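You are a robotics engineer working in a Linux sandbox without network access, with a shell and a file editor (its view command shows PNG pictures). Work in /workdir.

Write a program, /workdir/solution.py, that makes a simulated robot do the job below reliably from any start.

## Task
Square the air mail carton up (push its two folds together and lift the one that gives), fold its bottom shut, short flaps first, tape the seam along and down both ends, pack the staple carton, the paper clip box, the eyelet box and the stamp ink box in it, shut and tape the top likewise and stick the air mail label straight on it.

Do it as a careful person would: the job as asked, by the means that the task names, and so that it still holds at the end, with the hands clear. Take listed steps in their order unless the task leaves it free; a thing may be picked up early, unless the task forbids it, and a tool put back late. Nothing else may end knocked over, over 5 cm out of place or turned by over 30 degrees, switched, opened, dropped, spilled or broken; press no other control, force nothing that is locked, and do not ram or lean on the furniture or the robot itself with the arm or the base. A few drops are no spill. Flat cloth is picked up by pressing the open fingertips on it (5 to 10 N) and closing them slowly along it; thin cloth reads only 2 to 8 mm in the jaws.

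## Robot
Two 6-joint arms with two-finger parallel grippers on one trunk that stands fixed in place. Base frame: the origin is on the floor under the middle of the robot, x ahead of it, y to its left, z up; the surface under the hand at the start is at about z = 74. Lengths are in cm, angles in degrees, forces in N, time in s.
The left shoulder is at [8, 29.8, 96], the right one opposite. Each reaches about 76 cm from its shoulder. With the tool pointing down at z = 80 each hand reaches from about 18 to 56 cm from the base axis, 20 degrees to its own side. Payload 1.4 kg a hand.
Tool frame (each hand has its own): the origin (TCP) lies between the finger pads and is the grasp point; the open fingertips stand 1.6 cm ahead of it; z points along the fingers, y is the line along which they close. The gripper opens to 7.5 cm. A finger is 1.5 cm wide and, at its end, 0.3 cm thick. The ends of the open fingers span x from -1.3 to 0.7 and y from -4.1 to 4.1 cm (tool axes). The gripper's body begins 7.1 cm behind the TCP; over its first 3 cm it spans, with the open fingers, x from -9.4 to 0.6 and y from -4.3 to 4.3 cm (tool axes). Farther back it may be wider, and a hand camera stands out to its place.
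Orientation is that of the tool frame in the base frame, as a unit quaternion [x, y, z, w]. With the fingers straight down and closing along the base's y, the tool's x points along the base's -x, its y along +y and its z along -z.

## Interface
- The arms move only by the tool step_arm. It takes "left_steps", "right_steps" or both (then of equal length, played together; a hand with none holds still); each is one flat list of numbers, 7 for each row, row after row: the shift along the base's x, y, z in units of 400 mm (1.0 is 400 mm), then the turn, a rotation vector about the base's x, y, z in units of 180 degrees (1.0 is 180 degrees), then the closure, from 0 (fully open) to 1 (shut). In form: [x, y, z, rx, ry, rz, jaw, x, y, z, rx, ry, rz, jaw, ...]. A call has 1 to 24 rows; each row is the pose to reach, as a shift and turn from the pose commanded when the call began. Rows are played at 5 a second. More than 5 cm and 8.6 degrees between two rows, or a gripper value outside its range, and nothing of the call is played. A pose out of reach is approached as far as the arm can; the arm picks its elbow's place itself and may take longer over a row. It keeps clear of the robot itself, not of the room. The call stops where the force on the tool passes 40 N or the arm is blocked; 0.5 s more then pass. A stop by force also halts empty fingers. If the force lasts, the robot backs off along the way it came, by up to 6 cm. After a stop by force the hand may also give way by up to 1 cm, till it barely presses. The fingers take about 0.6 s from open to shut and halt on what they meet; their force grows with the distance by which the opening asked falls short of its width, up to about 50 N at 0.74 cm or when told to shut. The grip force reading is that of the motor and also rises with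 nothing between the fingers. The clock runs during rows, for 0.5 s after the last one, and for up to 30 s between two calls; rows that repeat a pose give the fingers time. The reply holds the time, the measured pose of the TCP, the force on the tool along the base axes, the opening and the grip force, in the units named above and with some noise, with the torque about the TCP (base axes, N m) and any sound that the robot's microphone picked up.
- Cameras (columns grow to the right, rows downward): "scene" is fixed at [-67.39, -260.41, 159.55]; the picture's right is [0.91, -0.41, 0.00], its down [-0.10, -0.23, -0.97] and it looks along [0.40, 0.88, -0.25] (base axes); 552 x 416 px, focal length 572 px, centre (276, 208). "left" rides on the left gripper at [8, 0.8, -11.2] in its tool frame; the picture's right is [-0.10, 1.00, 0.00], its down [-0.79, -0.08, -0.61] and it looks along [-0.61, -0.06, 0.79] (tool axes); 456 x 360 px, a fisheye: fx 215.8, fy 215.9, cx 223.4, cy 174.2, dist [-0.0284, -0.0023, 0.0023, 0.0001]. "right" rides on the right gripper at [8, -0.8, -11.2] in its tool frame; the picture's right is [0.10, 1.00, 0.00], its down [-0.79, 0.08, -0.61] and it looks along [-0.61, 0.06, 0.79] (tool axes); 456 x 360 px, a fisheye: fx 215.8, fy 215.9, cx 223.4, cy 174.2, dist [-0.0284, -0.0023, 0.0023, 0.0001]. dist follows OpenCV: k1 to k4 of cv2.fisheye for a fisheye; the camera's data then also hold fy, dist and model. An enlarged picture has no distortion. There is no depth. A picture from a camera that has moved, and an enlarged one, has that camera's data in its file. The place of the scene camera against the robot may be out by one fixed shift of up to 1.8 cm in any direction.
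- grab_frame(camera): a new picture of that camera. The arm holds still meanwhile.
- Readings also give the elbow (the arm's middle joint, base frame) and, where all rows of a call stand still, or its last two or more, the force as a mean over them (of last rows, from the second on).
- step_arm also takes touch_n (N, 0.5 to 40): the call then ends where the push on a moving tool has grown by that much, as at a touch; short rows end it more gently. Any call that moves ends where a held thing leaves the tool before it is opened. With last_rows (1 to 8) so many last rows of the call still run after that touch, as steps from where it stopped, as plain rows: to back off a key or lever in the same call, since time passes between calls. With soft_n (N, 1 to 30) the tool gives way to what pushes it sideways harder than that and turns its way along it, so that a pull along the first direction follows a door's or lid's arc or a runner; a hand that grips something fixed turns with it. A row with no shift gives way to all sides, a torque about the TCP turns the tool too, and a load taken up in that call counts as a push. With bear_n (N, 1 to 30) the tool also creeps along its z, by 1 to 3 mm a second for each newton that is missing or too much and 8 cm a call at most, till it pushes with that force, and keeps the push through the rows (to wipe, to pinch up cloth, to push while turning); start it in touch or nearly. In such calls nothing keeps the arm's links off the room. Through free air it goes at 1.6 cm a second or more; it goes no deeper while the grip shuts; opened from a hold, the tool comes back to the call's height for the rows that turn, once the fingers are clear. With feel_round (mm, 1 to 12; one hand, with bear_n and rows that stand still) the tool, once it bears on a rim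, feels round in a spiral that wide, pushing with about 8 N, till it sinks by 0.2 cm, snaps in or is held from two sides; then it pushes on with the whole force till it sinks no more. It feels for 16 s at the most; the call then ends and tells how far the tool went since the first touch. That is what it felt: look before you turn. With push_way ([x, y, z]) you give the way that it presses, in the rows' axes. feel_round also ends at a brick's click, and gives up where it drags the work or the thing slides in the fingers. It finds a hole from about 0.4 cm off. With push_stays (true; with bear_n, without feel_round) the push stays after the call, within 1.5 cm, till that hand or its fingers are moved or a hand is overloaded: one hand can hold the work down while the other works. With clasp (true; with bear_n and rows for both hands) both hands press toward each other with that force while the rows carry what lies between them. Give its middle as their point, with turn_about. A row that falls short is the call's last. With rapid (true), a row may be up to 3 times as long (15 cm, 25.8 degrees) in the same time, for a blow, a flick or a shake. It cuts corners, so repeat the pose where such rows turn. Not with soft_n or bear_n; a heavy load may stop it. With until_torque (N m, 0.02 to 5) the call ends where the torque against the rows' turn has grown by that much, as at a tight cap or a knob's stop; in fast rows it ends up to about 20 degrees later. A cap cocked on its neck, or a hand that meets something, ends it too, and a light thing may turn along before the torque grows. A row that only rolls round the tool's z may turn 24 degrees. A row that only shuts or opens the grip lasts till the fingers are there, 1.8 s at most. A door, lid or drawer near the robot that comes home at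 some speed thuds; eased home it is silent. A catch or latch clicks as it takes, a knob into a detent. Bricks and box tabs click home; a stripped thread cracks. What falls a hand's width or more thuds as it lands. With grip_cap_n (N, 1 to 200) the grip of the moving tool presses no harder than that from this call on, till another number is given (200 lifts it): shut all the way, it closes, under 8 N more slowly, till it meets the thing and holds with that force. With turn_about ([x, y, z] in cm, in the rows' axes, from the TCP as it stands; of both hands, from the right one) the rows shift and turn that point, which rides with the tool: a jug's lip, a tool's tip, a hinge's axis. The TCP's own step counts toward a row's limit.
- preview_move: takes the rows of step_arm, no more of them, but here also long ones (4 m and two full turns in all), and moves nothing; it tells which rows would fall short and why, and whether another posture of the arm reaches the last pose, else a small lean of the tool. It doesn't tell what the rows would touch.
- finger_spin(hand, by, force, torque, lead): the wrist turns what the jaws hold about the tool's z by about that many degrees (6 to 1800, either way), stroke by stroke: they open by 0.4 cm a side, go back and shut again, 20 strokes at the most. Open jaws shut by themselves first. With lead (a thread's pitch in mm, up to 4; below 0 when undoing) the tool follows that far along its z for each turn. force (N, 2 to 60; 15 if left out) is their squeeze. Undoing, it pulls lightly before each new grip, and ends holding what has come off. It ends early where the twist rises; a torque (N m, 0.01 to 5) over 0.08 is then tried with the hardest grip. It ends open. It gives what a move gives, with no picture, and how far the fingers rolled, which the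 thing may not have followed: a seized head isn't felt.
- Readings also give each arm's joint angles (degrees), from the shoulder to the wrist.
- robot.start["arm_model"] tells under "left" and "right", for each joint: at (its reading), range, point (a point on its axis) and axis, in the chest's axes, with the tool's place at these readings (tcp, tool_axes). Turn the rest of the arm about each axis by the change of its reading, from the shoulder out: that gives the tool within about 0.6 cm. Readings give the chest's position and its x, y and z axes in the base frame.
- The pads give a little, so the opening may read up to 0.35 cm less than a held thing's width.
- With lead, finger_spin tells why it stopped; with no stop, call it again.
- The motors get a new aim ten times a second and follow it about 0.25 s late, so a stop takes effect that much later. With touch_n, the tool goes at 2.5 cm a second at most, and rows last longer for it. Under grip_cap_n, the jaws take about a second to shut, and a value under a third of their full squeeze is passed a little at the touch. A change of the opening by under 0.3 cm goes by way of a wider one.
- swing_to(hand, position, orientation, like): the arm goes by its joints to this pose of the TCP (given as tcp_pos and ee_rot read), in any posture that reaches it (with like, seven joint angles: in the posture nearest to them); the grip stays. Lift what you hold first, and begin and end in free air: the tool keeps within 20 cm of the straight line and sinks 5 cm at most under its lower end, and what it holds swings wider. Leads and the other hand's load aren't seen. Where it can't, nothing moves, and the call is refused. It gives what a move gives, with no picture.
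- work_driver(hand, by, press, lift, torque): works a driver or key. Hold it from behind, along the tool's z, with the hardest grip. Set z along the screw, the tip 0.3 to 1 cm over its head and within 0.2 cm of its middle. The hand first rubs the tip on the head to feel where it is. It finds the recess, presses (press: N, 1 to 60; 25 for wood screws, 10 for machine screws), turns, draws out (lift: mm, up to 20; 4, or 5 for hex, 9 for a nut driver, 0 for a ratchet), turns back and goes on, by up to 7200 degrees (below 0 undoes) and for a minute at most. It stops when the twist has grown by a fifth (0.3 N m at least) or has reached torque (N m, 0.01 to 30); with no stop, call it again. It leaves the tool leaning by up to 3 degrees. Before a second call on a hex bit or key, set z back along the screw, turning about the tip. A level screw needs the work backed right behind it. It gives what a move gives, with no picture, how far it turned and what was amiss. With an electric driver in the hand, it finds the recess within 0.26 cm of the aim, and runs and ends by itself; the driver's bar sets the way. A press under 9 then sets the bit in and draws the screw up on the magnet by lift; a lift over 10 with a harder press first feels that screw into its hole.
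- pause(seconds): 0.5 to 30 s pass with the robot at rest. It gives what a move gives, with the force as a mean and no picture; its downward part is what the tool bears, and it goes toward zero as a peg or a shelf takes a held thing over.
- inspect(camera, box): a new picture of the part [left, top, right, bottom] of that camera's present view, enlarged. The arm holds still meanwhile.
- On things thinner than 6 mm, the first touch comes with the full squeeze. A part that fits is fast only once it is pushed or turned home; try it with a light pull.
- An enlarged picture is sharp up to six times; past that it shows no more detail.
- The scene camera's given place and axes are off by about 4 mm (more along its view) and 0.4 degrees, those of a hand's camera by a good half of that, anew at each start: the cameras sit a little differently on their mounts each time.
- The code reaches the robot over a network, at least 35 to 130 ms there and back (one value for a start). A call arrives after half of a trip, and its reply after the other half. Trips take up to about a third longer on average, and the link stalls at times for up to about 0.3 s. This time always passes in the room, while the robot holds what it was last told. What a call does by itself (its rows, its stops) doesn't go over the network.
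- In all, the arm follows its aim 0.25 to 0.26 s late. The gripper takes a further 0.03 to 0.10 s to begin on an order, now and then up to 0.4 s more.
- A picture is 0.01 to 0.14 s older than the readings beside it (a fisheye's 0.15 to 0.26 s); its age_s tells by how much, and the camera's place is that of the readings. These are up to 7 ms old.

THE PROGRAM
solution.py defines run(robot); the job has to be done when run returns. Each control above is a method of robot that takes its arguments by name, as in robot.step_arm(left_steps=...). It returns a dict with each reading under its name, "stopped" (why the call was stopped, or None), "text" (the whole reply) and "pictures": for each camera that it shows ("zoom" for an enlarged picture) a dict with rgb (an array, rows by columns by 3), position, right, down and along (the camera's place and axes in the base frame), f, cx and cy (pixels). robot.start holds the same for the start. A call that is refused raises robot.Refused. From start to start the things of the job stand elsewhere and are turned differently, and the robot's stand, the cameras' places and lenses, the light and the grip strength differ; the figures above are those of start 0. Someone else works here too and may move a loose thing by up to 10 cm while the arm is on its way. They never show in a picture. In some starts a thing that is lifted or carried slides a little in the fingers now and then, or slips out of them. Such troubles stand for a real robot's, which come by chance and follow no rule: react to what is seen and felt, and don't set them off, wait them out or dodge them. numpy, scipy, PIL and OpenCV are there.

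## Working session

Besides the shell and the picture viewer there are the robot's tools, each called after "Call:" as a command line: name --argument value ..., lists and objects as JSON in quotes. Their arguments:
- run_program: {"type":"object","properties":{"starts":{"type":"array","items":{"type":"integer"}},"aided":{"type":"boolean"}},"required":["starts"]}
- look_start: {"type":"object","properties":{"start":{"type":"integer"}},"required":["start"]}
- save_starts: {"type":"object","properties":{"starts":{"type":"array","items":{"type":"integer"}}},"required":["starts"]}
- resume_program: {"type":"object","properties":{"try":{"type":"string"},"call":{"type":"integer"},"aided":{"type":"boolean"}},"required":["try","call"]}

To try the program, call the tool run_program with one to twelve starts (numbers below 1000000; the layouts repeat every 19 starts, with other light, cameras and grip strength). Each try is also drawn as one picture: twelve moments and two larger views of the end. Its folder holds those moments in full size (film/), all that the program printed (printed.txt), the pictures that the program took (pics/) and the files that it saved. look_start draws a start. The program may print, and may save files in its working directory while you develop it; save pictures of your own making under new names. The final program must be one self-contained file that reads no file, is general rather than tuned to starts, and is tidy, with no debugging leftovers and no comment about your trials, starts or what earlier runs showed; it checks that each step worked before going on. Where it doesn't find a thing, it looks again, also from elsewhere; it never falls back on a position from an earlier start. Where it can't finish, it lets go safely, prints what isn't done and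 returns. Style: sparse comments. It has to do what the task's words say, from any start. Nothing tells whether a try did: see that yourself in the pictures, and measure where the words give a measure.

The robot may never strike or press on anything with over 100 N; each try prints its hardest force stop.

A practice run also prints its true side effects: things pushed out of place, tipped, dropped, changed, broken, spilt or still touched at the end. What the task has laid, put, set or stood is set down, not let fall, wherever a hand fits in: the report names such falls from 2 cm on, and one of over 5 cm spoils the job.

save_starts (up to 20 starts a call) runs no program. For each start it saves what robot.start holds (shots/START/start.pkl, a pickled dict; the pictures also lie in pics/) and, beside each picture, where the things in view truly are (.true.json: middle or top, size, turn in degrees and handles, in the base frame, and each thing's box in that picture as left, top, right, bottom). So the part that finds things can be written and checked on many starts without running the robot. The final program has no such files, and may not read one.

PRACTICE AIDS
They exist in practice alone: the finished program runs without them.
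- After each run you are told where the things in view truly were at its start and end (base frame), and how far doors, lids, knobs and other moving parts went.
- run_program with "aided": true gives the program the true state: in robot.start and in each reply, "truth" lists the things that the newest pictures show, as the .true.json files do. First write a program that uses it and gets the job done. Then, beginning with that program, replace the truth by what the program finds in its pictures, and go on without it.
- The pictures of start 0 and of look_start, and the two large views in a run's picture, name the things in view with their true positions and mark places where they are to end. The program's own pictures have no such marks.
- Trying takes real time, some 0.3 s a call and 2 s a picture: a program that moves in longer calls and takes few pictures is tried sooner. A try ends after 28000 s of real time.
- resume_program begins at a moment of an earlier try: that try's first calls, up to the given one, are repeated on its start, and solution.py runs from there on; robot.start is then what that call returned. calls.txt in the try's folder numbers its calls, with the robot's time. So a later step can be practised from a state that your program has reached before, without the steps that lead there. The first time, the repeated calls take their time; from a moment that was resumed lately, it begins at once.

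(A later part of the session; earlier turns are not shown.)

```bash
cd /workdir && cat src/g_carton.py src/h_fold.py
```

```text
# ---------------------------------------------------------------- squaring and turning the carton

LOOSE = (3, 3, 0, 0, 0, 10, 15, *[5] * 8)
FLAT_RIM = np.vstack([beads((x, -17.8, 0.5), (x, 17.8, 0.5), 0.1, 9) for x in (-12.2, 12.2)])
FOLD_GAP = 19.4
TILTED = {h: rot(X, -40 * SIDE[h]) @ down() for h in HANDS}


def beside_fold(hand, middle, y, z):
    return middle @ tip(vec(0, SIDE[hand] * y, z), TILTED[hand])


def clasping(hand, middle, yaw, pitch, out=0.0):
    """The open fingertips on the carton's end wall."""
    return Pose(middle + SIDE[hand] * (10.9 + out) * flat(yaw + 90), facing(hand, yaw, pitch, 52, -90)) @ Pose((-0.7, 0, -1.6))


def work_room(bench, hand):
    """The hand, as balls, wherever it goes low and far out while it opens and turns the carton."""
    return np.vstack([arm_balls(hand, pose, opening)[14:] for pose, opening in (
        (beside_fold(hand, Pose(bench.flat_spot), FOLD_GAP, 0), 0), (clasping(hand, bench.flat_spot + (0, 6, 9.9), 0, 26, 1.5), OPEN),
        (clasping(hand, bench.spot + 9.9 * Z, 0, 26, 1.5), OPEN), (clasping(hand, bench.spot + (2.5, 0, 8.8), 0, 116, 1.5), OPEN))])


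def flat_middle(bench):
    """The middle of the flat carton on the table, with x toward its top flaps."""
    pose = bench.things["carton"].pose
    return Pose((*(pose @ (-7, -7, 0))[:2], TABLE), rot(Z, heading(pose.R[:, 2])))


def slide_flat(bench, goal):
    """One stroke with two fingertips on the flat carton, toward the goal and square to the robot."""
    def plan():
        start = flat_middle(bench)
        angle = np.clip(-heading(start.R[:, 0]), -42, 42)
        way = [Pose(start.p + min(2 * t, 1) * (goal - start.p), rot(Z, angle * t) @ start.R) for t in np.linspace(0, 1, 7)]
        for k in range(1, 7):
            while clear_of(placed(way[k], FLAT_RIM), bench.things["poster"].boxes()) < min(k / 3, 1.2):
                way[k] = way[k].shifted(-0.5 * X)
        paths = {}
        for h in HANDS:
            points = [pose @ (start.R.T @ flat(90 - angle / 2) * 10.5 * SIDE[h] + 0.7 * Z) for pose in way]
            points = [points[0] + 6 * Z] + points
            leans = [facing(h, 0, pitch, 15, roll) for pitch, roll in ((75, 0), (62, 0), (88, 0), (100, 0), (90, 60))]
            R = bench.room.easiest(h, leans, lambda R: [tip(p, R) for p in points], but=("carton", "table"), opening=0)[0]
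            paths[h] = [tip(p, R) for p in points]
        return paths, way[-1] @ start.inv()

    def dragging(path):
        return [(b, 2.5 * (b.p - a.p) / max(a.gap(b)[0], 0.15) - 4.5 * Z) for a, b in zip(path[1:], path[2:])]

    if not bench.hover("carton", lambda: {h: path[0] for h, path in plan()[0].items()}, 0):
        return
    paths, change = plan()
    if not bench.both(lambda h: [paths[h][1], (paths[h][1], -4.5 * Z)], speed=7, hold=1):
        bench.both(lambda h: dragging(paths[h]), speed=7, hold=1)
        bench.things["carton"] = bench.things["carton"].at(change @ bench.things["carton"].pose)
    bench.both(lambda h: [bench.arms.want[h], bench.arms.want[h].shifted(7 * Z)], speed=12)
    if not bench.see("carton", bench.views()):
        bench.seek("carton")


def open_flat(bench):
    """Pushes the two folds together and lifts the right one up and over, far enough for the creases to give."""
    arms = bench.arms
    if not bench.hover("carton", lambda: {h: beside_fold(h, flat_middle(bench), FOLD_GAP, 8) for h in HANDS}, {"left": 0, "right": 0.5}):
        return
    middle = flat_middle(bench)

    def beside(h, y, z):
        return beside_fold(h, middle, y, z)

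    def way(*force):
        return middle.R @ vec(0, *force)

    def here(h):
        return middle @ Pose((middle.inv() @ arms.pose(h).p) * (0, 1, 1) - 0.2 * X, TILTED[h])

    bench.both(lambda h: beside(h, FOLD_GAP, 2), speed=12)
    bench.both(lambda h: (beside(h, FOLD_GAP, 0.2), -2 * Z), speed=2.5, hold=1)
    low = {h: arms.tip(h)[2] - TABLE for h in HANDS}
    bench.both(lambda h: (beside(h, 17.0, low[h]), way(-1.5 * SIDE[h], -0.5)), speed=2, hold=1)
    bench.both(lambda h: (here(h), way(-7 * SIDE[h], -3)), speed=2, hold=1)
    arms.move(left=(here("left"), way(-9, -7)), right=(here("right"), way(10, -1)), speed=4, hold=1)
    left, right = here("left"), here("right")
    fold = vec(*(left @ TIP)[:2], TABLE + 0.4)
    span = np.linalg.norm(arms.tip("left") - arms.tip("right"))

    def corner(angle):
        return fold + way(-LENGTH - 14.2 * np.cos(np.radians(angle)), 14.2 * np.sin(np.radians(angle)))

    def push(angle, force, off, toward=None):
        return Pose(corner(angle) + off, right.R), force * unit(fold - corner(angle) if toward is None else toward)

    def given():
        return span - np.linalg.norm(arms.tip("left") - arms.tip("right")) > 1.3

    off = right.p - corner(2)
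    arms.move(left=(left, way(-10, -7)), right=[push(a, f, off) for a, f in ((8, 13), (16, 15), (26, 15), (36, 14))],
              speed=4, hold=1)
    for force in (19, 23, 27):
        if not given():
            arms.move(left=(left, way(-0.7 * force, -9)), right=push(36, force, off), speed=4, hold=2)
    if not given() or arms.tip("right")[2] < TABLE + 3:
        bench.both(lambda h: [here(h), beside(h, FOLD_GAP, 2), beside(h, FOLD_GAP, 9)], speed=8)
        return
    off = -1.2 * right.R[:, 2]
    arms.move(left=(left, way(-6, -6)), right=push(45, 10, off), speed=4, opening={"right": 2.0}, hold=1)
    arms.move(left=(left, way(-5, -5)), right=[push(a, 7, off) for a in (55, 65, 75, 85)] + [push(90, 11, off, way(0.45, -1))],
              speed=7)
    arms.go("left", [left.shifted(way(4, 1.5)), tip(fold + way(13, 10), rot(X, -25) @ down(0, 15))])
    arms.go("right", [push(a, 10, off, way(0.35, -1)) for a in np.linspace(95, 135, 6)], speed=6, hold=1)
    arms.wait(4)
    arms.go("right", [push(a, 0, off) for a in np.linspace(130, 75, 6)], speed=8)
    arms.shift("right", -4 * right.R[:, 2])
    bench.things["carton"] = CARTON.at(Pose(fold + way(-10.9, 7), middle.R @ LYING), [70] + [0] * 8)


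def square_up(bench):
    for _ in range(4):
        for _ in range(7):
            middle = flat_middle(bench)
            if np.linalg.norm(middle.p - bench.flat_spot) < 1.3 and abs(heading(middle.R[:, 0])) < 4:
                break
            slide_flat(bench, bench.flat_spot)
        open_flat(bench)
        bench.seek("carton", LOOSE)
        if bench.things["carton"].shape[0] > 45:
            return
    raise Failed("the carton did not open")


def middle_of(carton):
    return carton.pose @ (WIDTH / 2 * (flat(180 - carton.shape[0]) - Y))


def upper(carton):
    """Where the angles of the flaps that are uppermost begin in the carton's shape."""
    return 5 if carton.pose.R[2, 2] > 0 else 1


def rim_of(carton):
    """The middle of the standing carton's upper rim, with x along the seam toward the left hand."""
    return Pose(middle_of(carton) + 5.05 * Z, rot(Z, wrap(heading(carton.pose.R[:, 0]) - 110, 180) + 110))


def turn_over(bench, grasp, lift, height):
    """Clasps the carton by its ends, this far from its middle, and tips it a quarter turn away from the robot."""
    arms, goal = bench.arms, vec(*bench.spot[:2], TABLE + height)

    def yaw():
        return wrap(heading(bench.things["carton"].pose.R[:, 0]) - 90, 180)

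    def clasp(h, t, out=0.0, up=0.0, force=0.0):
        start, top = middle_of(bench.things["carton"]), TABLE + lift
        z = np.interp(t, (0, 0.12, 0.35, 0.7, 0.9, 1), (start[2], start[2] + 2.5, top, top, min(top, goal[2] + 5), goal[2]))
        done = np.interp(t, (0.05, 0.6), (0, 1))
        left_over = yaw() * (1 - done)
        point = vec(*(start + done * (goal - start))[:2], z + up) + rot(Z, left_over) @ rot(Y, 90 * t) @ grasp
        pitch = np.interp(start[0] + grasp[0], (32, 42), (42, 26)) + 90 * t
        return clasping(h, point, left_over, pitch, out), -force * SIDE[h] * flat(left_over + 90)

    def off(h):
        pose = arms.want[h]
        return [pose, pose.shifted((0, 1.5 * SIDE[h], 0.6)), pose.shifted((0, 3.5 * SIDE[h], 4)).turned(Y, -0.25 * joints(h, pose)[0][3])]

    for _ in range(3):
        out = 3.5 + 0.12 * abs(90 - bench.things["carton"].shape[0])
        bench.follow("carton", lambda: {h: clasp(h, 0, out, 3)[0] for h in HANDS}, OPEN, LOOSE)
        before = bench.things["carton"]
        after = before.at(Pose(goal, rot(Y, 90) @ rot(Z, -yaw()) @ before.pose.R), [90, *before.shape[1:]])
        if not bench.both(lambda h: [clasp(h, 0, 1.5), clasp(h, 0, force=6)], speed=4, hold=1):
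            bench.both(lambda h: [clasp(h, t, up=0.6 * t, force=6) for t in np.linspace(0.1, 1, 10)], speed=8, spin=25, hold=1)
            bench.both(lambda h: clasp(h, 1, up=-0.6, force=6), speed=3, hold=1)
        bench.things["carton"] = after
        bench.both(off, speed=6)
        bench.seek("carton", LOOSE, others=[before])
        if bench.things["carton"].pose.R[:, 2] @ after.pose.R[:, 2] > 0.7:
            return
    raise Failed("the carton could not be turned over")


def stand_on_top(bench):
    turn_over(bench, vec(0, 0, 2.5), 15.5, 12.15)


def stand_on_bottom(bench):
    herd(bench)
    turn_over(bench, vec(-2.5, 0, 0), 15.5, 7.38)
    turn_over(bench, vec(-3, 0, 2.5), 11, 5.3)


def herding(hand, rim, out=0.0, force=0.0, twist=0.0, up=0.0):
    """The open left fingertips on one end wall of the standing carton, the shut right ones on the other."""
    yaw, outward = heading(rim.R[:, 0]), SIDE[hand] * rim.R[:, 0]
    point = rim.p + (up - 2.3) * Z + (11.1 + out) * outward
    if hand == "right":
        return tip(point, facing(hand, yaw - 90, np.interp(yaw, (100, 140), (62, 50 - 2 * up)), 14)), -force * outward
    lean = np.interp(yaw, (70, 90, 105, 143), (34, 42, 42, 32))
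    return Pose(point + (0.2 - 0.04 * (lean - 32)) * outward, leaning(yaw + twist, lean)) @ Pose((0.5, 0, -1.6)), -force * outward


def herd(bench, goal=None, slack=1.0):
    """Slides and turns the standing carton between the hands till it is at the goal, or square before the robot."""
    arms, jaws, goal = bench.arms, {"left": OPEN, "right": 0}, goal or Pose(bench.spot, rot(Z, 90))

    def rim():
        return rim_of(bench.things["carton"])

    def beside(h):
        return herding(h, rim(), 3.5, up=4)[0]

    end = Pose((*goal.p[:2], rim().p[2]), goal.R)
    for widening in (0, 0.25, 0.5, 0.75, 1, 1):
        if rim().near(end, 1.5 * (slack + widening), 3.5 * (slack + widening)):
            return
        if not bench.hover("carton", lambda: {h: beside(h) for h in HANDS}, jaws, LOOSE):
            continue
        start, twist = rim(), 0.0
        if not (bench.both(lambda h: herding(h, start, 2), speed=12)
                or bench.both(lambda h: [herding(h, start), herding(h, start, 0, 7)], speed=4, hold=1)):
            bench.both(lambda h: [herding(h, start.toward(end, t), 0, 7) for t in np.linspace(0, 1, 7)], speed=6, spin=20, hold=1)
            for _ in range(2):
                twist += np.clip(wrap(heading(end.R[:, 1]) - heading(arms.pose("left").R[:, 1]), 180), -8, 8)
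                bench.both(lambda h: herding(h, end, 0, 7, twist), spin=15, hold=1)
            bench.things["carton"] = bench.things["carton"].at(end @ start.inv() @ bench.things["carton"].pose)
        bench.both(lambda h: [herding(h, rim()), herding(h, rim(), 2), beside(h)], speed=8, hold=1)
        if not (bench.see("carton", bench.views(), LOOSE) and rim().near(end, 1.5, 3.5)):
            bench.seek("carton", LOOSE)
    raise Failed("the carton could not be brought into place")


# ---------------------------------------------------------------- folding the flaps

LONG, SHORT = (0, 2), (1, 3)
PLOUGH = {"left": vec(-5.2, 1.9, -2.5), "right": vec(0.65, -2.3, -3.5)}


def swung(inward, angle):
    """The way in which a flap points when it is folded so far."""
    return np.cos(np.radians(angle)) * Z + np.sin(np.radians(angle)) * inward


def flaps(bench, pair):
    carton = bench.things["carton"]
    return carton.shape[np.add(pair, upper(carton))]


def note_flaps(bench, pair, angles):
    carton = bench.things["carton"] = bench.things["carton"].at()
    carton.shape[np.add(pair, upper(carton))] = angles


def check_flaps(bench, pair):
    """Looks at these two upper flaps, which may be more open than is hoped, and gives their angles."""
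    def agreement(angles):
        note_flaps(bench, pair, angles)
        carton, total = bench.things["carton"], 0
        for view in views:
            which, _, points, out = view.outline(carton.colours, carton.boxes())
            if len(which):
                miss = view.edges(carton.colours[which], points, out, 5)
                total += np.sum(np.abs(miss) < 2.5) - np.sum(miss > 99)
        return total

    views, hoped = [], flaps(bench, pair)
    for place in LOOKOUTS:
        views += bench.look_from(place)
        bench.see("carton", views, LOOSE)
        best = flaps(bench, pair)
        for k in (0, 1):
            trials = [best] + [np.where(np.arange(2) == k, angle, best) for angle in np.arange(0, best[k] - 9, 6)]
            best = trials[np.argmax([agreement(angles) + 8 * (angles is best) for angles in trials])]
        note_flaps(bench, pair, best)
        if bench.see("carton", views, LOOSE):
            return flaps(bench, pair)
    note_flaps(bench, pair, hoped)
    bench.seek("carton", LOOSE)
    return flaps(bench, pair)


def fold_short(bench):
    """Bends both short flaps far past flat and holds them there, so that they spring back to level."""
    def at(h, angle, force=0.0, swing=42):
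        rim = rim_of(bench.things["carton"])
        inward = -SIDE[h] * rim.R[:, 0]
        way = swung(inward, angle + 90)
        point = rim.p - 10.7 * inward - 0.4 * Z + 5.3 * swung(inward, angle) - 0.5 * way
        return tip(point, facing(h, heading(rim.R[:, 0]) - 90, 78 if swing > 30 else 88, swing, 90)), force * way

    for _ in range(4):
        herd(bench)
        if not bench.hover("carton", lambda: {h: at(h, -50)[0].shifted(3 * Z) for h in HANDS}, 0, LOOSE):
            continue
        if not bench.both(lambda h: [at(h, -25)] + [at(h, angle, 3) for angle in (0, 20, 45, 65, 90)]
                          + [at(h, angle, 3, 24) for angle in (105, 125, 146)], speed=7):
            bench.arms.wait(12)
        bench.both(lambda h: [at(h, angle, 0, 24) for angle in (120, 90, 55)] + [at(h, 60, 0, 50)[0].shifted(9.5 * Z)], speed=10)
        note_flaps(bench, SHORT, 93)
        if check_flaps(bench, SHORT).min() > 70:
            return
    raise Failed("the short flaps did not fold")


def fold_long(bench):
    """Ploughs the long flaps down with the sides of the fingers; they spring back to a roof."""
    arms = bench.arms

    def at(h, angle, share=0.0):
        rim = rim_of(bench.things["carton"])
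        yaw, inward = heading(rim.R[:, 0]) - 90, -SIDE[h] * rim.R[:, 1]
        slope = np.interp(angle, (0, 30, 50, 70, 85), (45, 50, 62, 78, 86))
        R = facing(h, yaw, slope + 14, 55) if h == "left" else facing(h, yaw, 110 - slope, 55, 45)
        edge = rim @ (2.5 * SIDE[h], 7.2 * SIDE[h], 0) + FLAP * swung(inward, angle)
        way = np.clip(angle + 8, 35, 90)
        return Pose(edge - R @ PLOUGH[h], R), 7 * share / np.cos(np.radians(way - max(angle, 0))) * swung(inward, way + 90)

    for _ in range(4):
        herd(bench, slack=2)
        first = min(flaps(bench, LONG).min(), 20)
        if not bench.hover("carton", lambda: {h: at(h, first - 10)[0].shifted(6.5 * Z) for h in HANDS}, 0, LOOSE):
            continue
        arms.point.update(PLOUGH)
        if not (bench.both(lambda h: at(h, first - 10), speed=10) or bench.both(
                lambda h: [at(h, first + rise, share) for rise, share in ((0, 0.3), (8, 0.8), (20, 1))]
                + [at(h, angle, 1) for angle in (42, 55, 70, 88)], speed=4, hold=1)):
            arms.wait(8)
        bench.both(lambda h: [at(h, 70, 0.4), at(h, 50), at(h, 30), at(h, 30)[0].shifted(5 * Z)], speed=8)
        arms.point.update(left=TIP, right=TIP)
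        note_flaps(bench, LONG, 52)
        if check_flaps(bench, LONG).min() > 40:
            return
    raise Failed("the long flaps did not fold")


def fold_shut(bench):
    fold_short(bench)
    fold_long(bench)
```

```bash
cd /workdir && cat src/i_tape.py src/k_label.py
```

```text
# ---------------------------------------------------------------- taping

UPENDED = np.column_stack([-Z, -X, Y])
WALL, ROLLER, TAIL, STEEP = 12.15, 1.4, 7.0, 46

# The roller's place along the seam and over the lid, the gun's tilt, and its push along the seam and upward.
BEFORE_WALL = (-15, 5, 5)
FIRST_WALL = ((-14.3, 2, 0), (-14.3, -4, 0), (-WALL, -4, 0), (-WALL, -4, 0, 6), (-WALL, -0.6, 0, 6), (-WALL, 0.4, 0, 2),
              (-12.4, 2.9, 0), (-9.5, 3.2, 5), (-9.5, ROLLER, 8), (-9.5, ROLLER, 8, 0, -6), (-2, ROLLER, 10, 0, -6))
LAST_WALL = ((9.5, ROLLER, 15, 0, -6), (10.5, 1.8, 18), (13, 1.8, 26), (13, -1.6, STEEP), (WALL, -1.6, STEEP, -6),
             (WALL, -TAIL, STEEP, -6))
CUT = ((WALL, -TAIL, 36, -4), (WALL, -TAIL, 31, -4), (WALL, 0.8 - TAIL, 30, -4), (WALL, 1.6 - TAIL, 28, -4), (WALL, 2.4 - TAIL, 26, -4))
AWAY = ((15, -5.5, 40), (16, 4, 22), (5, 7, 10))


def lid_of(carton):
    return rim_of(carton).shifted(CARD / 2 * Z)


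def rolling(lid, grip, along, up, tilt, push=0.0, lift=0.0):
    return lid @ Pose((along, 0, up), rot(Y, tilt) @ UPENDED) @ grip, lid.R @ vec(push, 0, lift)


def straddling(lid, up, force=0.0):
    """The open left fingertips on both long flaps, near the seam's last end."""
    return tip(lid @ (6.5, 0, up), leaning(heading(lid.R[:, 0]), 42)), -force * Z


def pinning(lid, up, force=0.0):
    """The shut left fingertips on the lid, beside the gun's way."""
    return tip(lid @ (7, -5.6, up), leaning(heading(lid.R[:, 0]) - 45, 55, -45)), -force * Z


def taping_place(bench):
    """Where on the table, and how turned, the carton leaves both arms most room for taping."""
    height, held = lid_of(bench.things["carton"]).p[2], placed(BACKWARD.inv(), GUN_BALLS)
    obstacles, best = bench.room.obstacles(("carton", "gun", "table")), (None, -np.inf)

    def rooms(lid):
        for left, keys in ((straddling(lid, 0)[0], FIRST_WALL[1::9]), (pinning(lid, 0)[0], LAST_WALL[::5] + CUT[1:2])):
            yield margin("left", left) / 8
            for key in keys:
                pose = rolling(lid, BACKWARD, *key)[0]
                balls = np.vstack([arm_balls("right", pose, 2), placed(pose, held)])
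                yield from (margin("right", pose) / 8, clear_of(balls[6:], obstacles), apart(balls, arm_balls("left", left, 3)))
        for h in HANDS:
            pose = herding(h, lid, 3)[0]
            yield from (margin(h, pose) / 5, clear_of(arm_balls(h, pose, OPEN)[6:], obstacles))

    for x, y, yaw in lattice(bench.spot[0] + vec(0, -2, -4, -6), (2, 0, 4, -2, -4), (140, 136, 144, 148)):
        if x >= bench.near + 10:
            lid, least = Pose((x, y, height), rot(Z, yaw)), 3.0
            for room in rooms(lid):
                least = min(least, room)
                if least < best[1] + 0.1:
                    break
            else:
                best = lid, least
    return best[0]


def seat_in_hand(bench, grip):
    """The right hand's grip on the gun as both cameras show it, or else as it was meant."""
    hand, boxes = bench.arms.pose("right"), GUN.at(grip.inv()).boxes()
    fit = Fit([Thing(lambda _: boxes, GUN.colours, 0.45).at(hand)], [(0.5, 0.5, 0.5, 5, 5, 5)], bench.views(hiding=()),
              (30, 20, 14, 9, 6, 4, 3))
    return grip @ fit.thing.pose.inv() @ hand if fit.sure else grip


def roll_strip(bench, grip):
    """Holds the flaps down and rolls one strip up the first wall, along the seam and down the last."""
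    arms = bench.arms

    def lid():
        return lid_of(bench.things["carton"])

    def roll(keys, **options):
        return arms.go("right", [rolling(lid(), grip, *key) for key in keys], hold=1, **options)

    def hold_down():
        arms.go("left", straddling(lid(), 5), speed=10)
        for up, force, opening in ((2.4, 10, OPEN), (1.5, 11, 5), (0.6, 11, 3.2)):
            arms.go("left", straddling(lid(), up, force), speed=4, opening=opening, hold=1)

    def pin():
        arms.go("left", [arms.want["left"], straddling(lid(), 5)], speed=5)
        arms.go("left", pinning(lid(), 3), opening=0)
        arms.go("left", [pinning(lid(), 0.4), pinning(lid(), 0.4, 10)], speed=3, hold=1)

    arms.point["right"], arms.load["right"] = grip.inv().p, (GUN_WEIGHT * Z, grip.inv() @ GUN_MIDDLE)
    if not bench.hover("carton", lambda: {"left": straddling(lid(), 9)[0]}, OPEN, LOOSE):
        return
    hold_down()
    note_flaps(bench, LONG, 89)
    bench.see("carton", bench.views(["left"]), (1, 1, 0, 0, 0, 3), 0)
    if not (roll(FIRST_WALL[:2], speed=8) or roll(FIRST_WALL[2:], speed=3)):
        pin()
        if not (roll(LAST_WALL[:1], speed=4) or roll(LAST_WALL[1:], speed=3, spin=15)):
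            for key in CUT:
                if roll([key], speed=4, spin=15) or "snap" in arms.last["text"]:
                    break
            roll(AWAY, speed=8)
    arms.go("left", [arms.want["left"], arms.want["left"].shifted(6 * Z)], speed=8)


def lay_tape(bench):
    grip, lid = draw_gun(bench), lid_of(bench.things["carton"])
    bench.room.travel(left=stance("left", *LOOKOUTS[0]), right=rolling(lid, grip, *BEFORE_WALL)[0], speed=15, spin=30, hold=2)
    if holds(bench, "right", HANDLE):
        roll_strip(bench, seat_in_hand(bench, grip))
    bench.room.travel(left=HOME["left"])
    lay_gun(bench, bench.gun_park, grip)


def taped(bench):
    """Whether the tape's deeper colour shows all along the seam and down both ends."""
    views, lid = bench.look_from(LOOKOUTS[0]), lid_of(bench.things["carton"])
    spots = [(vec(x, 0, 0), Z) for x in range(-9, 10, 3)] + [(vec(10.9 * side, 0, -2.2), side * X) for side in (-1, 1)]

    def warmth(view, points):
        red, _, blue = np.log(view.read(view.rgb, view.pixels(points)[None])[0].T + 0.025)
        return np.median(red - blue)

    def contrast(view, spot, normal):
        points = lid @ (spot + lattice((0,), (-1, 0, 1, -5.4, -4.7, -4, 4, 4.7, 5.4), (0,)))
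        seen = unit(view.pose.p - points[1]) @ lid.R @ normal > 0.15 and view.shows(points[:3]).all()
        return warmth(view, points[:3]) - warmth(view, points[3:]) if seen else 0

    return all(max(contrast(view, *spot) for view in views) > 0.17 for spot in spots)


def tape_shut(bench):
    for _ in range(3):
        herd(bench, taping_place(bench))
        lay_tape(bench)
        shut = check_flaps(bench, LONG).min() > 78
        herd(bench)
        if shut and taped(bench):
            return
    raise Failed("the tape does not hold the seam")


# ---------------------------------------------------------------- labelling

PINCH, FAR_END = vec(-4.3, 0, 0), vec(5.7, 0, 0)


def label_grip(skew, pitch, roll):
    """The fingertips over and under the label's near end."""
    return Pose(PINCH, rot(Z, skew) @ rot(Y, pitch) @ frame(X, -Z) @ rot(Z, roll)) @ Pose((0, 0, -1.6))


def label_place(lid):
    return lid @ Pose((0, -2.9, 0.1))


def to_label(label, grip):
    at = label @ grip
    return [at.shifted(up * Z - back * flat(heading(at.R[:, 2]))) for back, up in ((5, 5), (5, 0), (0, 0))]


def off_feeder(label, grip):
    return [(label @ grip).shifted(up * Z - back * label.R[:, 0]) for back, up in ((3, 1.5), (4, 12))]


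def laying(place, grip, angle):
    """The hand on the arc about the label's far end."""
    return place @ Pose(10 * (X - rot(Y, angle) @ X) + 0.35 * Z) @ grip


def dabbing(place, along, up, force=0.0):
    return tip(place @ (along, 0, up), leaning(100, 42)), -force * Z


def label_plan(bench):
    """The grip to take the label with, the grip to lay it with and the carton's place that leave most room."""
    room, label, best = bench.room, bench.things["label"].pose, (None, -np.inf)
    height = lid_of(bench.things["carton"]).p[2]
    lids = [Pose((*bench.spot[:2], height), rot(Z, yaw)) for yaw in (90, 80, 70)]
    for skew, roll in itertools.product((0, -10, 10, -20, 20, -30, 30), (90, -90)):
        pitch, pick = room.easiest("right", (20, 30, 40, 50), lambda pitch: to_label(label, label_grip(skew, pitch, roll))
                                   + off_feeder(label, label_grip(skew, pitch, roll)), ("label", "feeder", "carton"), 3, 2)
        grip = label_grip(skew, 22, roll)
        lid, lay = room.easiest("right", lids, lambda lid: [laying(label_place(lid), grip, a) for a in (0, 60)], ("carton",), 1.5, 2)
        score = min(pick, lay, 2) - 0.01 * abs(skew) - 0.005 * pitch
        if score > best[1]:
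            best = (label_grip(skew, pitch, roll), grip, lid), score
    return best[0]


def take_label(bench, grip):
    """Pinches the label's free end and peels it off the feeder, unless that has been moved."""
    arms = bench.arms
    there = bench.hover("label", lambda: {"right": to_label(bench.things["label"].pose, grip)[0]}, 3)
    label = bench.things["label"].pose
    bench.room.fixed["feeder"] = FEEDER.at(label).boxes()
    if there:
        arms.go("right", to_label(label, grip)[1:], speed=5, hold=1)
        arms.grip("right", 0)
        arms.go("right", off_feeder(label, grip)[0], speed=3)
        arms.go("right", off_feeder(label, grip)[1], speed=6, hold=1)
    return there


def present_label(bench, grip):
    """Holds the label over its place; gives the grip as it is seen there, or None if the label is still on the feeder."""
    arms, room = bench.arms, bench.room

    def place():
        return label_place(lid_of(bench.things["carton"]))

    def poses():
        return {"left": dabbing(place(), 12, 9)[0], "right": laying(place(), grip, 75)}

    room.held["right"] = placed(grip.inv(), beads(PINCH, PINCH + (6, 0, -6), 3.5, 3))
    room.travel(**poses(), opening={"left": 3.5}, speed=12, spin=25, hold=1)
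    bench.follow("carton", poses, None, LOOSE)
    arms.go("right", laying(place(), grip, 55), speed=3, hold=1)
    hanging = arms.pose("right") @ grip.inv() @ Pose().turned(Y, 34, PINCH)
    fit = Fit([HELD_LABEL.at(hanging)], [(0.6, 0.6, 0.6, 8, 8, 8)], bench.views(["left"], hiding=()), (40, 30, 20, 14, 9, 6, 4, 3))
    if fit.sure:
        skew = heading(hanging.R.T @ fit.thing.pose.R[:, 0])
        return grip.turned(Z, -skew * (abs(skew) > 3), PINCH)
    if bench.see("label", bench.look_from(LOOKOUTS[3]), radius=0):
        room.held["right"] = NOTHING
        return None
    room.travel(left=poses()["left"], opening=3.5)
    return grip


def lay_label(bench, grip):
    """Lowers the label from its far end on, presses it down with the left hand and draws the right one out."""
    arms, place = bench.arms, label_place(lid_of(bench.things["carton"]))

    def dab(along):
        arms.go("left", [arms.want["left"].shifted(1.5 * Z), dabbing(place, along, 1.5), dabbing(place, along, 0.3),
                         dabbing(place, along, 0.3, 6)], speed=4, hold=1)

    arms.go("right", laying(place, grip, 55), speed=3, spin=15, hold=1)
    arms.go("right", [laying(place, grip, angle) for angle in (45, 35, 25, 15, 6)], speed=3, hold=1)
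    arms.go("left", dabbing(place, 3, 2), speed=10)
    for along in (3, 0):
        dab(along)
    bench.room.held["right"] = NOTHING
    arms.shift("right", 0.5 * Z, opening=1.4, hold=2)
    arms.shift("right", -3.5 * place.R[:, 0], speed=2, hold=1)
    arms.shift("right", -6 * place.R[:, 0] + 4 * Z, speed=8)
    for along in (-3.2, -5.2, 1, 5.2):
        dab(along)
    arms.go("left", [arms.want["left"], dabbing(place, 12, 9)], speed=8)
    bench.things["label"] = LABEL.at(place)


def check_label(bench):
    views = []
    for place in LOOKOUTS[::-1]:
        views += bench.look_from(place)
        if bench.see("carton", views, LOOSE) and bench.see("label", views, radius=4):
            label = lid_of(bench.things["carton"]).inv() @ bench.things["label"].pose
            if abs(heading(label.R[:, 0])) < 8:
                return
    raise Failed("the label is not seen to sit straight on the carton")


def stick_label(bench):
    for _ in range(4):
        pick, grip, lid = label_plan(bench)
        herd(bench, lid)
        bench.room.travel(left=HOME["left"])
        if take_label(bench, pick) and (grip := present_label(bench, grip)):
            lay_label(bench, grip)
            return check_label(bench)
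    raise Failed("the label did not come off the feeder")
```

```bash
cd /workdir && cat src/z_dev.py | sed -n 1,276p; cat dev/r1.py dev/r2.py; cat dev/sv.py
```

```text
# ---------------------------------------------------------------- development aids
import os, pickle, time, json, sys, traceback
np.set_printoptions(precision=2, suppress=True, linewidth=200)
LOG = open("log.txt", "a", buffering=1)
START = int(os.getcwd().split("start")[-1].split("_")[0]) if "start" in os.getcwd() else -1
BENCH = [None]


def log(*a):
    print(*[round(float(x), 2) if isinstance(x, (float, np.floating)) else x for x in a], file=LOG)


def fmt(v, n=1):
    return "(" + " ".join("%.*f" % (n, x) for x in np.ravel(v)) + ")"


def caller():
    f = sys._getframe(2)
    while f.f_code.co_name in ("both", "go", "shift", "grip", "move", "_play", "call", "wait", "<lambda>", "<listcomp>", "spy_move", "travel", "follow", "<genexpr>", "<dictcomp>", "views", "view", "look_from", "seek", "hover"): f = f.f_back
    return "%s:%d" % (f.f_code.co_name, f.f_lineno - f.f_code.co_firstlineno)


class Spy:
    def __init__(self, robot):
        self.r, self.start, self.Refused, self.n, self.truth, self.fresh, self.t = robot, robot.start, robot.Refused, 0, {}, {}, 0
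        self.note(robot.start)

    def note(self, r):
        if r.get("truth"):
            self.fresh = {t["name"].replace("air mail carton ", ""): t for t in r["truth"]}
            self.truth.update(self.fresh)
        self.t = r.get("time_s", self.t)

    def __getattr__(self, name):
        f = getattr(self.r, name)

        def call(**k):
            self.n += 1
            r = f(**k)
            self.note(r)
            if r.get("stopped") and "as much as was asked" not in r["stopped"]:
                log("   [%d] STOP %s" % (self.n, str(r["stopped"])[:150]))
            for line in r["text"].split("\n"):
                if line and not line.startswith(("left_", "right_", "time_s", "chest", "left joints", "right joints", "taken", "stopped", "stops so far")) and "times; it has" not in line:
                    log("   [%d] %s" % (self.n, line[:200]))
            return r
        return call


def state(A, tag="", hands=HANDS):
    s = "[%d] %s" % (A.robot.n, tag)
    for h in hands:
        p = A.pose(h)
        e, r = p.p - A.want[h].p, rotvec(p.R @ A.want[h].R.T)
        s += " | %s %s e%s%s F%s w%.1f" % (h[0], fmt(A.tip(h)), fmt(e), " r" + fmt(r, 0) if np.abs(r).max() > 2.5 else "", fmt(A.force(h), 0), A.width(h))
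    log(s + "  " + angles(A))


def angles(A):
    skip = ("back wall", "right wall")
    return " ".join("%s=%.0f" % ("".join(w[0] for w in n.split()[:2]), t["now"]) for n, t in sorted(A.robot.fresh.items()) if abs(t.get("now", 0)) > 4 and n not in skip)


_move = Arms.move
def spy_move(self, left=None, right=None, **k):
    why = _move(self, left, right, **k)
    f = sys._getframe(1)
    state(self, ("~" if "travel" in (f.f_code.co_name, f.f_back.f_code.co_name) else "") + caller(), [h for h, p in zip(HANDS, (left, right)) if p is not None])
    if caller().split(":")[0] in SNAPS and SCENE[0] and os.path.exists("/workdir/dev/snap_%d" % START):
        snap(middle_of(BENCH[0].things["carton"]) + 5 * Z, SNAPS[caller().split(":")[0]], caller().split(":")[0])
    return why
Arms.move = spy_move


def true_pose(A, name, thing):
    T = A.robot.fresh
    if name == "carton":
        mine, seen = [], []
        names = [w + s for w in ("front", "left", "back", "right") for s in (" wall", " bottom flap", " top flap")]
        A_ = A.robot.truth
        if "left wall" not in A_: return None
        shape = [A_["left wall"]["now"]] + [A_.get(w + s, {}).get("now", 0) for s in (" bottom flap", " top flap") for w in ("front", "left", "back", "right")]
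        for n, b in zip(names, carton_boxes(shape)):
            if n in T and "centre" in T[n]: mine.append(b[:, 3]); seen.append(T[n]["centre"])
        if len(mine) < 4: return None
        mine, seen = np.array(mine), np.array(seen, float)
        R = Rotation.align_vectors(seen - seen.mean(0), mine - mine.mean(0))[0].as_matrix()
        return Pose(seen.mean(0) - R @ mine.mean(0), R), np.array(shape)
    t = T.get({"gun": "blue tape gun", "label": "air mail label"}.get(name, name))
    if not t: return None
    R = rot(Z, t["yaw"] + 90 * (name == "label"))
    if name in BOXES:
        if (R.T @ thing.pose.R)[0, 0] < 0: R = R @ rot(Z, 180)
        return Pose(vec(*t["centre"]) - thing.shape[2] / 2 * Z, R), thing.shape
    return Pose(vec(*t["centre"]) + (R @ vec(14.25, -5.3, 0) if name == "gun" else 0), R), thing.shape


FITS = []
_fit = Fit.__init__
def spy_fit(self, *a, **k):
    _fit(self, *a, **k); FITS.append(self); del FITS[:-8]
Fit.__init__ = spy_fit


def draw(v, things, reach=4, k=1.5):
    im = cv2.resize(v.rgb.astype(np.uint8)[:, :, ::-1], None, fx=k, fy=k, interpolation=cv2.INTER_CUBIC)
    for t in things:
        w, l, P, o = v.outline(t.colours, t.boxes(), 5)
        if not len(w): continue
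        for p, x in zip(v.pixels(P), v.edges(t.colours[w], P, o, reach)):
            cv2.circle(im, tuple(int(a) for a in ((p + .5) * k - .5) * 16), 14, (0, 255, 0) if abs(x) < 1.5 else (255, 0, 255) if np.isnan(x) else (0, 0, 255) if x > 99 else (0, 255, 255), -1, cv2.LINE_AA, 4)
    return im


def keep(tag, views, things):
    n = BENCH[0].arms.robot.n
    cv2.imwrite("v_%03d_%s.jpg" % (n, tag), np.hstack([draw(v, things) for v in views[-2:]]))
    pickle.dump(pack(dict(views=[dict(lens=dict(v.lens, rgb=cv2.imencode(".jpg", v.rgb, (1, 97))[1]), pose=v.pose, balls=v.balls, hand=v.hand, cast=BENCH[0].eyes.casts[v.hand]) for v in views],
                          things=[(t.pose, t.shape) for t in things], truth=BENCH[0].arms.robot.fresh)), open("v_%03d_%s.pkl" % (n, tag), "wb"))


def report(b, name, extra=""):
    t = b.things[name]; true = true_pose(b.arms, name, t)
    s = "[%d] SEE %s %s hd %.0f %s" % (b.arms.robot.n, name, fmt(t.pose.p), heading(t.pose.R[:, 0]), extra)
    if name == "carton": s += " shape" + fmt(t.shape, 0)
    if true:
        s += " ERR" + fmt(t.pose.p - true[0].p) + fmt(rotvec(t.pose.R @ true[0].R.T))
        if name == "carton": s += fmt(t.shape - true[1], 0)
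    log(s)


_see = Bench.see
def spy_see(self, name, views, *a, **k):
    FITS.clear(); before = self.things[name]
    ok = _see(self, name, views, *a, **k)
    report(self, name, "%s %s" % ("" if ok else "UNSURE", " ".join("%.2f/%d" % (f.share, f.count) for f in FITS)))
    if views: keep(name.split()[0], views, [self.things[name] if ok else FITS[0].thing])
    return ok
Bench.see = spy_see

_seek = Bench.seek
def spy_seek(self, name, *a, **k):
    FITS.clear()
    try:
        views = _seek(self, name, *a, **k)
    except Failed:
        log("SEEK FAILED", name, " ".join("%.2f/%d" % (f.share, f.count) for f in FITS)); raise
    report(self, name, "seek%d %s" % (len(views), " ".join("%.2f/%d" % (f.share, f.count) for f in FITS)))
    keep(name.split()[0], views, [self.things[name]])
    return views
Bench.seek = spy_seek


_view = Eyes.view
def spy_view(self, hand, held=NOTHING):
    v = _view(self, hand, held); b = BENCH[0]; A = self.arms
    if b and "carton" in b.things:
        pickle.dump(pack(dict(lens=dict(v.lens, rgb=cv2.imencode(".jpg", v.rgb, (1, 97))[1]), pose=v.pose, balls=v.balls, hand=hand, cast=self.casts[hand], truth=A.robot.fresh,
                              things=b.things, hands={h: A.pose(h) for h in HANDS}, held=len(held))), open("w_%03d_%s_%s.pkl" % (A.robot.n, caller().split(":")[0], hand[0]), "wb"))
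    return v
Eyes.view = spy_view


def true_gun(A, G0):
    from scipy.optimize import least_squares
    t = A.robot.fresh.get("blue tape gun")
    if not t or "handles" not in t: return None
    def G(x): return Pose(G0.p + x[:3], turn(x[3:]) @ G0.R)
    def res(x):
        g = G(x)
        return np.r_[g @ (-14.25, 5.3, 0) - t["centre"], g @ (-23.68, 3.66, 0) - t["handles"][0], .17 * (np.degrees(np.arccos(g.R[2, 2])) - t.get("tilt", 0)), .01 * x[3:]]
    return G(least_squares(res, np.zeros(6)).x)


_seat = seat_in_hand
def seat_in_hand(b, grip):
    FITS.clear(); new = _seat(b, grip); A = b.arms; lid = lid_of(b.things["carton"]); G0 = A.pose("right") @ grip.inv(); T = true_gun(A, G0)
    def rel(G): return fmt(lid.R.T @ (G.p - G0.p)) + fmt(lid.R.T @ rotvec(G.R @ G0.R.T))
    log("SEAT %.2f/%d" % (FITS[-1].share, FITS[-1].count), "seen", rel(A.pose("right") @ new.inv()), "true", T and rel(T))
    return new


_check = check_flaps
def check_flaps(b, pair):
    a = _check(b, pair); log("FLAPS", pair, fmt(a, 0)); return a


_inside = in_carton
def in_carton(b, name, views):
    ok = _inside(b, name, views); t = b.arms.robot.fresh.get(name)
    log("INSIDE", name, ok, t and (fmt(floor_of(b.things["carton"]).inv() @ t["centre"]), t["yaw"], t.get("tilt")), SLOTS[name][:2]); return ok


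_taped = taped
def taped(b):
    ok = _taped(b); log("TAPED", ok); return ok


_present = present_label
def present_label(b, grip):
    FITS.clear(); new = _present(b, grip)
    log("HELD LABEL", " ".join("%.2f/%d" % (f.share, f.count) for f in FITS), new and fmt(rotvec(new.R @ grip.R.T))); return new


SNAPS = {"roll": 45, "lay_label": 32, "put_in": 45, "hold_down": 45}


def snap(at, size=50, name="s"):
    A, c = BENCH[0].arms, SCENE[0]
    d = np.array(at) - c["position"]
    z = d @ c["along"]
    u, v, s = c["cx"] + c["f"] * (d @ c["right"]) / z, c["cy"] + c["f"] * (d @ c["down"]) / z, c["f"] * size / z / 2
    pic = A.robot.inspect(camera="scene", box=[int(max(u - s, 0)), int(max(v - .75 * s, 0)), int(min(u + s, 552)), int(min(v + .75 * s, 416))])["pictures"]["zoom"]
    cv2.imwrite("s_%03d_%s.png" % (A.robot.n, name), pic["rgb"][:, :, ::-1])


SCENE = [None]
KINDS = {"carton": CARTON, "gun": GUN, "label": LABEL, "poster": POSTER, **{n: small_box(n) for n in BOXES}}


def pack(o):
    if isinstance(o, Pose): return ("__pose__", o.p, o.R)
    if isinstance(o, Flaws): return ("__flaws__", o.hand, o.values)
    if isinstance(o, dict): return {k: ("__thing__", pack(v.pose), v.shape, k) if isinstance(v, Thing) else pack(v) for k, v in o.items()}
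    if isinstance(o, (list, tuple)): return type(o)(pack(v) for v in o)
    return o


def unpack(o):
    if isinstance(o, tuple) and o and isinstance(o[0], str):
        if o[0] == "__pose__": return Pose(o[1], o[2])
        if o[0] == "__flaws__": return Flaws(o[1], o[2])
        if o[0] == "__thing__": return (FLAT_CARTON if o[3] == "carton" and o[2][0] < 20 else KINDS[o[3]]).at(unpack(o[1]), o[2])
    if isinstance(o, dict): return {k: unpack(v) for k, v in o.items()}
    if isinstance(o, (list, tuple)): return type(o)(unpack(v) for v in o)
    return o


def checkpoint(b, k):
    skip = ("robot", "last", "arms", "room", "eyes")
    parts = [{n: v for n, v in vars(o).items() if n not in skip} for o in (b, b.arms, b.room, b.eyes)]
    pickle.dump(pack((parts, b.arms.robot.n, b.arms.robot.truth, SCENE[0], b.arms.robot.t)), open("cp_%d.pkl" % k, "wb"))
    log("CHECKPOINT", k, "call", b.arms.robot.n, "t=%.0f cpu=%.0f" % (b.arms.robot.t, time.process_time()))


def restore(spy, path):
    parts, spy.n, truth, SCENE[0], _ = unpack(pickle.load(open(path, "rb")))
    b = Bench.__new__(Bench); b.arms = Arms(spy); b.room = Room(b.arms); b.eyes = Eyes.__new__(Eyes); b.eyes.arms = b.arms
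    for o, part in zip((b, b.arms, b.room, b.eyes), parts): vars(o).update(part)
    b.things = b.room.things; spy.truth = {**truth, **spy.truth}
    return b


def dev_run(robot, last=99, resume=None):
    """resume: {start: (run folder, step)}"""
    spy, first = Spy(robot), 0
    if robot.start["time_s"] > 1:
        folder, first = resume[START]
        b = restore(spy, "/workdir/runs/%s/cp_%d.pkl" % (folder, first))
    else:
        b = Bench(spy); SCENE[0] = robot.start["pictures"]["scene"]
    BENCH[0] = b
    try:
        for k, (words, step) in list(enumerate(STEPS))[first:last + 1]:
            log("==== %d %s" % (k, words))
            step(b)
            if k == 0:
                log("near", b.near, "ends", b.left_end, b.right_end, "spot", b.spot)
                for n in b.things: report(b, n)
            if k in (5, 9, 10): snap(middle_of(b.things['carton']) + 2 * Z, 40, 'step%d' % k)
            checkpoint(b, k + 1)
        log("FINISHED")
    except Exception as e:
        log("FAILED", repr(e) if isinstance(e, Failed) else traceback.format_exc())
def run(robot): dev_run(robot)
VAR = {59: (7, 46, 1), 60: (7, 46, 1), 62: (7, 53, 0), 64: (7, 53, 0), 65: (5.8, 50, 0), 67: (5.8, 50, 0), 68: (5.8, 50, 0), 69: (5.8, 50, 0),
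       70: (4.8, 50, 0), 71: (4.8, 50, 0), 72: (4.8, 50, 0), 74: (4.8, 50, 0)}
TAIL, STEEP, SPLIT = VAR.get(START, (7, 46, 0))
LAST_WALL = ((9.5, ROLLER, 15, 0, -6), (10.5, 1.8, 18), (13, 1.8, 26), (13, -1.6, STEEP), (WALL, -1.6, STEEP, -6), (WALL, -TAIL, STEEP, -6))
CUT = ((WALL, -TAIL, 36, -4), (WALL, -TAIL, 31, -4), (WALL, 0.8 - TAIL, 30, -4), (WALL, 1.6 - TAIL, 28, -4), (WALL, 2.4 - TAIL, 26, -4))
_go = Arms.go
def go(self, hand, path, **k):
    f = sys._getframe(1)
    if f.f_code.co_name != "roll": return _go(self, hand, path, **k)
    parts = [path]
    if SPLIT and k.get("spin") == 15 and len(path) > 3:
        a, b = path[-2:]
        parts = [path[:-1]] + [[(a[0].toward(b[0], t), b[1])] for t in (.25, .5, .75, 1)]
    for p in parts:
        why = _go(self, hand, p, **k)
        b = BENCH[0]; G = true_gun(self, self.pose("right") @ b.grips["right"].inv()); c = true_pose(self, "carton", b.things["carton"])
        if G and c:
            L = lid_of(b.things["carton"].at(*c)).inv() @ G
            log("   GUN", fmt(L.p), "tilt %.0f side %.0f blade" % (np.degrees(np.arctan2(-L.R[0, 0], -L.R[2, 0])), np.degrees(np.arcsin(L.R[1, 0]))), fmt(L @ (-1.2, 2.25, 0)))
        if why: break
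    return why
Arms.go = go
def run(robot): dev_run(robot)
import sys,glob,pickle,time
for f in sorted(glob.glob('/workdir/src/[a-y]*.py')): exec(compile(open(f).read(),f,'exec'))
np.set_printoptions(precision=2,suppress=True,linewidth=220)
def true_things(T):
    out={}
    t=T['inside']; y=t['yaw']
    R=np.column_stack([flat(y+180),Z,flat(y+90)])
    out['carton']=CARTON.at(Pose(vec(*t['top'][:2],74.38+7)+4.5*flat(y+90),R),[T['left wall']['now']]+[0]*8)
    t=T['blue tape gun']; R=rot(Z,t['yaw']); out['gun']=GUN.at(Pose(vec(*t['centre'])+R@vec(14.25,-5.3,0),R))
    t=T['air mail label']; out['label']=LABEL.at(Pose(t['centre'],rot(Z,t['yaw']+90)))
    for n in BOXES:
        if n in T: t=T[n]; out[n]=small_box(n).at(Pose((*t['centre'][:2],74),rot(Z,t['yaw'])))
    return out
class Bot:
    def __init__(s,start): s.start=start
def load(k):
    d=pickle.load(open(glob.glob('/workdir/runs/04[34]_start%d/survey.pkl'%(k+19))[0],'rb'))
    A=Arms(Bot(d['start'])); E=Eyes(A); views=[]
    for v in d['views']:
        pic=dict(v['pic']); pic['rgb']=cv2.imdecode(pic['rgb'],1); h=v['hand']
        w=View(pic,E.casts[h]); w.hand,w.tool,w.others,w.fingers=h,w.pose@E.mounts[h].inv(),v['others'],v['fingers']
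        views.append(E.righted(w))
    return A,E,views,d
def draw(v,things,reach=4,k=2):
    im=cv2.resize(v.rgb.astype(np.uint8)[:,:,::-1],None,fx=k,fy=k,interpolation=cv2.INTER_CUBIC)
    for t in things:
        w,l,P,o=v.outline(t.colours,t.boxes(),4)
        if not len(w): continue
        e=v.edges(t.colours[w],P,o,reach)
        for p,x in zip(v.pixels(P),e): cv2.circle(im,tuple(int(a) for a in ((p+.5)*k-.5)*16),16,(0,255,0) if abs(x)<1.2 else (255,0,255) if np.isnan(x) else (0,0,255) if x>99 else (0,255,255),-1,cv2.LINE_AA,4)
    return im
def sheet(ims,cols,name='/workdir/pics/m.png'):
    ims=list(ims); ims+=[ims[0]*0]*(-len(ims)%cols)
    cv2.imwrite(name,np.vstack([np.hstack(ims[i:i+cols]) for i in range(0,len(ims),cols)]))
def load2(k):
    A,E,V,d=load(k); th,fl=pickle.load(open('/workdir/dev/sv/sv%d.pkl'%k,'rb')); A.flaws={h:Flaws(h,fl[h]) for h in HANDS}
    return A,E,[E.righted(v) for v in V],d,{n:(Pose(p,R),s) for n,p,R,s in th}
PAL={"table":(120,80,40),"card":(90,150,200),"orange":(0,120,255),"yellow":(0,255,255),"green":(0,200,0),"purple":(200,0,150),"red":(0,0,255),"blue":(255,0,0),"white":(255,255,255),"black":(30,30,30)}
def classes(v):
    im=np.full(v.rgb.shape,128,np.uint8)
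    for n,c in PAL.items(): im[v.masks[n]>0]=c
    return im
def crop(im,v,p,r=60,k=1):
    u=(v.pixels(np.array(p,float))*k).astype(int); im=np.pad(im,((2000,2000),(2000,2000),(0,0))) if False else cv2.copyMakeBorder(im,r*k,r*k,r*k,r*k,0)
    u=np.clip(u,0,np.array(im.shape[1::-1])-2*r*k); return im[u[1]:u[1]+2*r*k,u[0]:u[0]+2*r*k]
def _unpack(o):
    if isinstance(o,tuple) and o and isinstance(o[0],str):
        if o[0]=="__pose__": return Pose(o[1],o[2])
        if o[0]=="__flaws__": return Flaws(o[1],o[2])
        if o[0]=="__thing__": return (FLAT_CARTON if o[3]=="carton" and o[2][0]<20 else {"carton":CARTON,"gun":GUN,"label":LABEL,"poster":POSTER,**{n:small_box(n) for n in BOXES}}[o[3]]).at(_unpack(o[1]),o[2])
    if isinstance(o,dict): return {k:_unpack(v) for k,v in o.items()}
    if isinstance(o,(list,tuple)): return type(o)(_unpack(v) for v in o)
    return o
def wfiles(run,pat='*'): return sorted(glob.glob('/workdir/runs/%s/w_%s.pkl'%(run,pat)))
def wload(f):
    d=_unpack(pickle.load(open(f,'rb'))); v=View(dict(d['lens'],rgb=cv2.imdecode(d['lens']['rgb'],1)),d['cast'],d['balls']); v.pose=d['pose']; v.hand=d['hand']; v.d=d; v.name=f.split('/')[-1][2:-4]; v.run=f.split('/')[-2]
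    return v
def show(v,k=1,txt=None):
    im=cv2.resize(v.rgb[:,:,::-1],None,fx=k,fy=k,interpolation=cv2.INTER_CUBIC); cv2.putText(im,txt or v.run[4:]+' '+v.name,(2,12),0,.42,(0,255,255),1); return im
```

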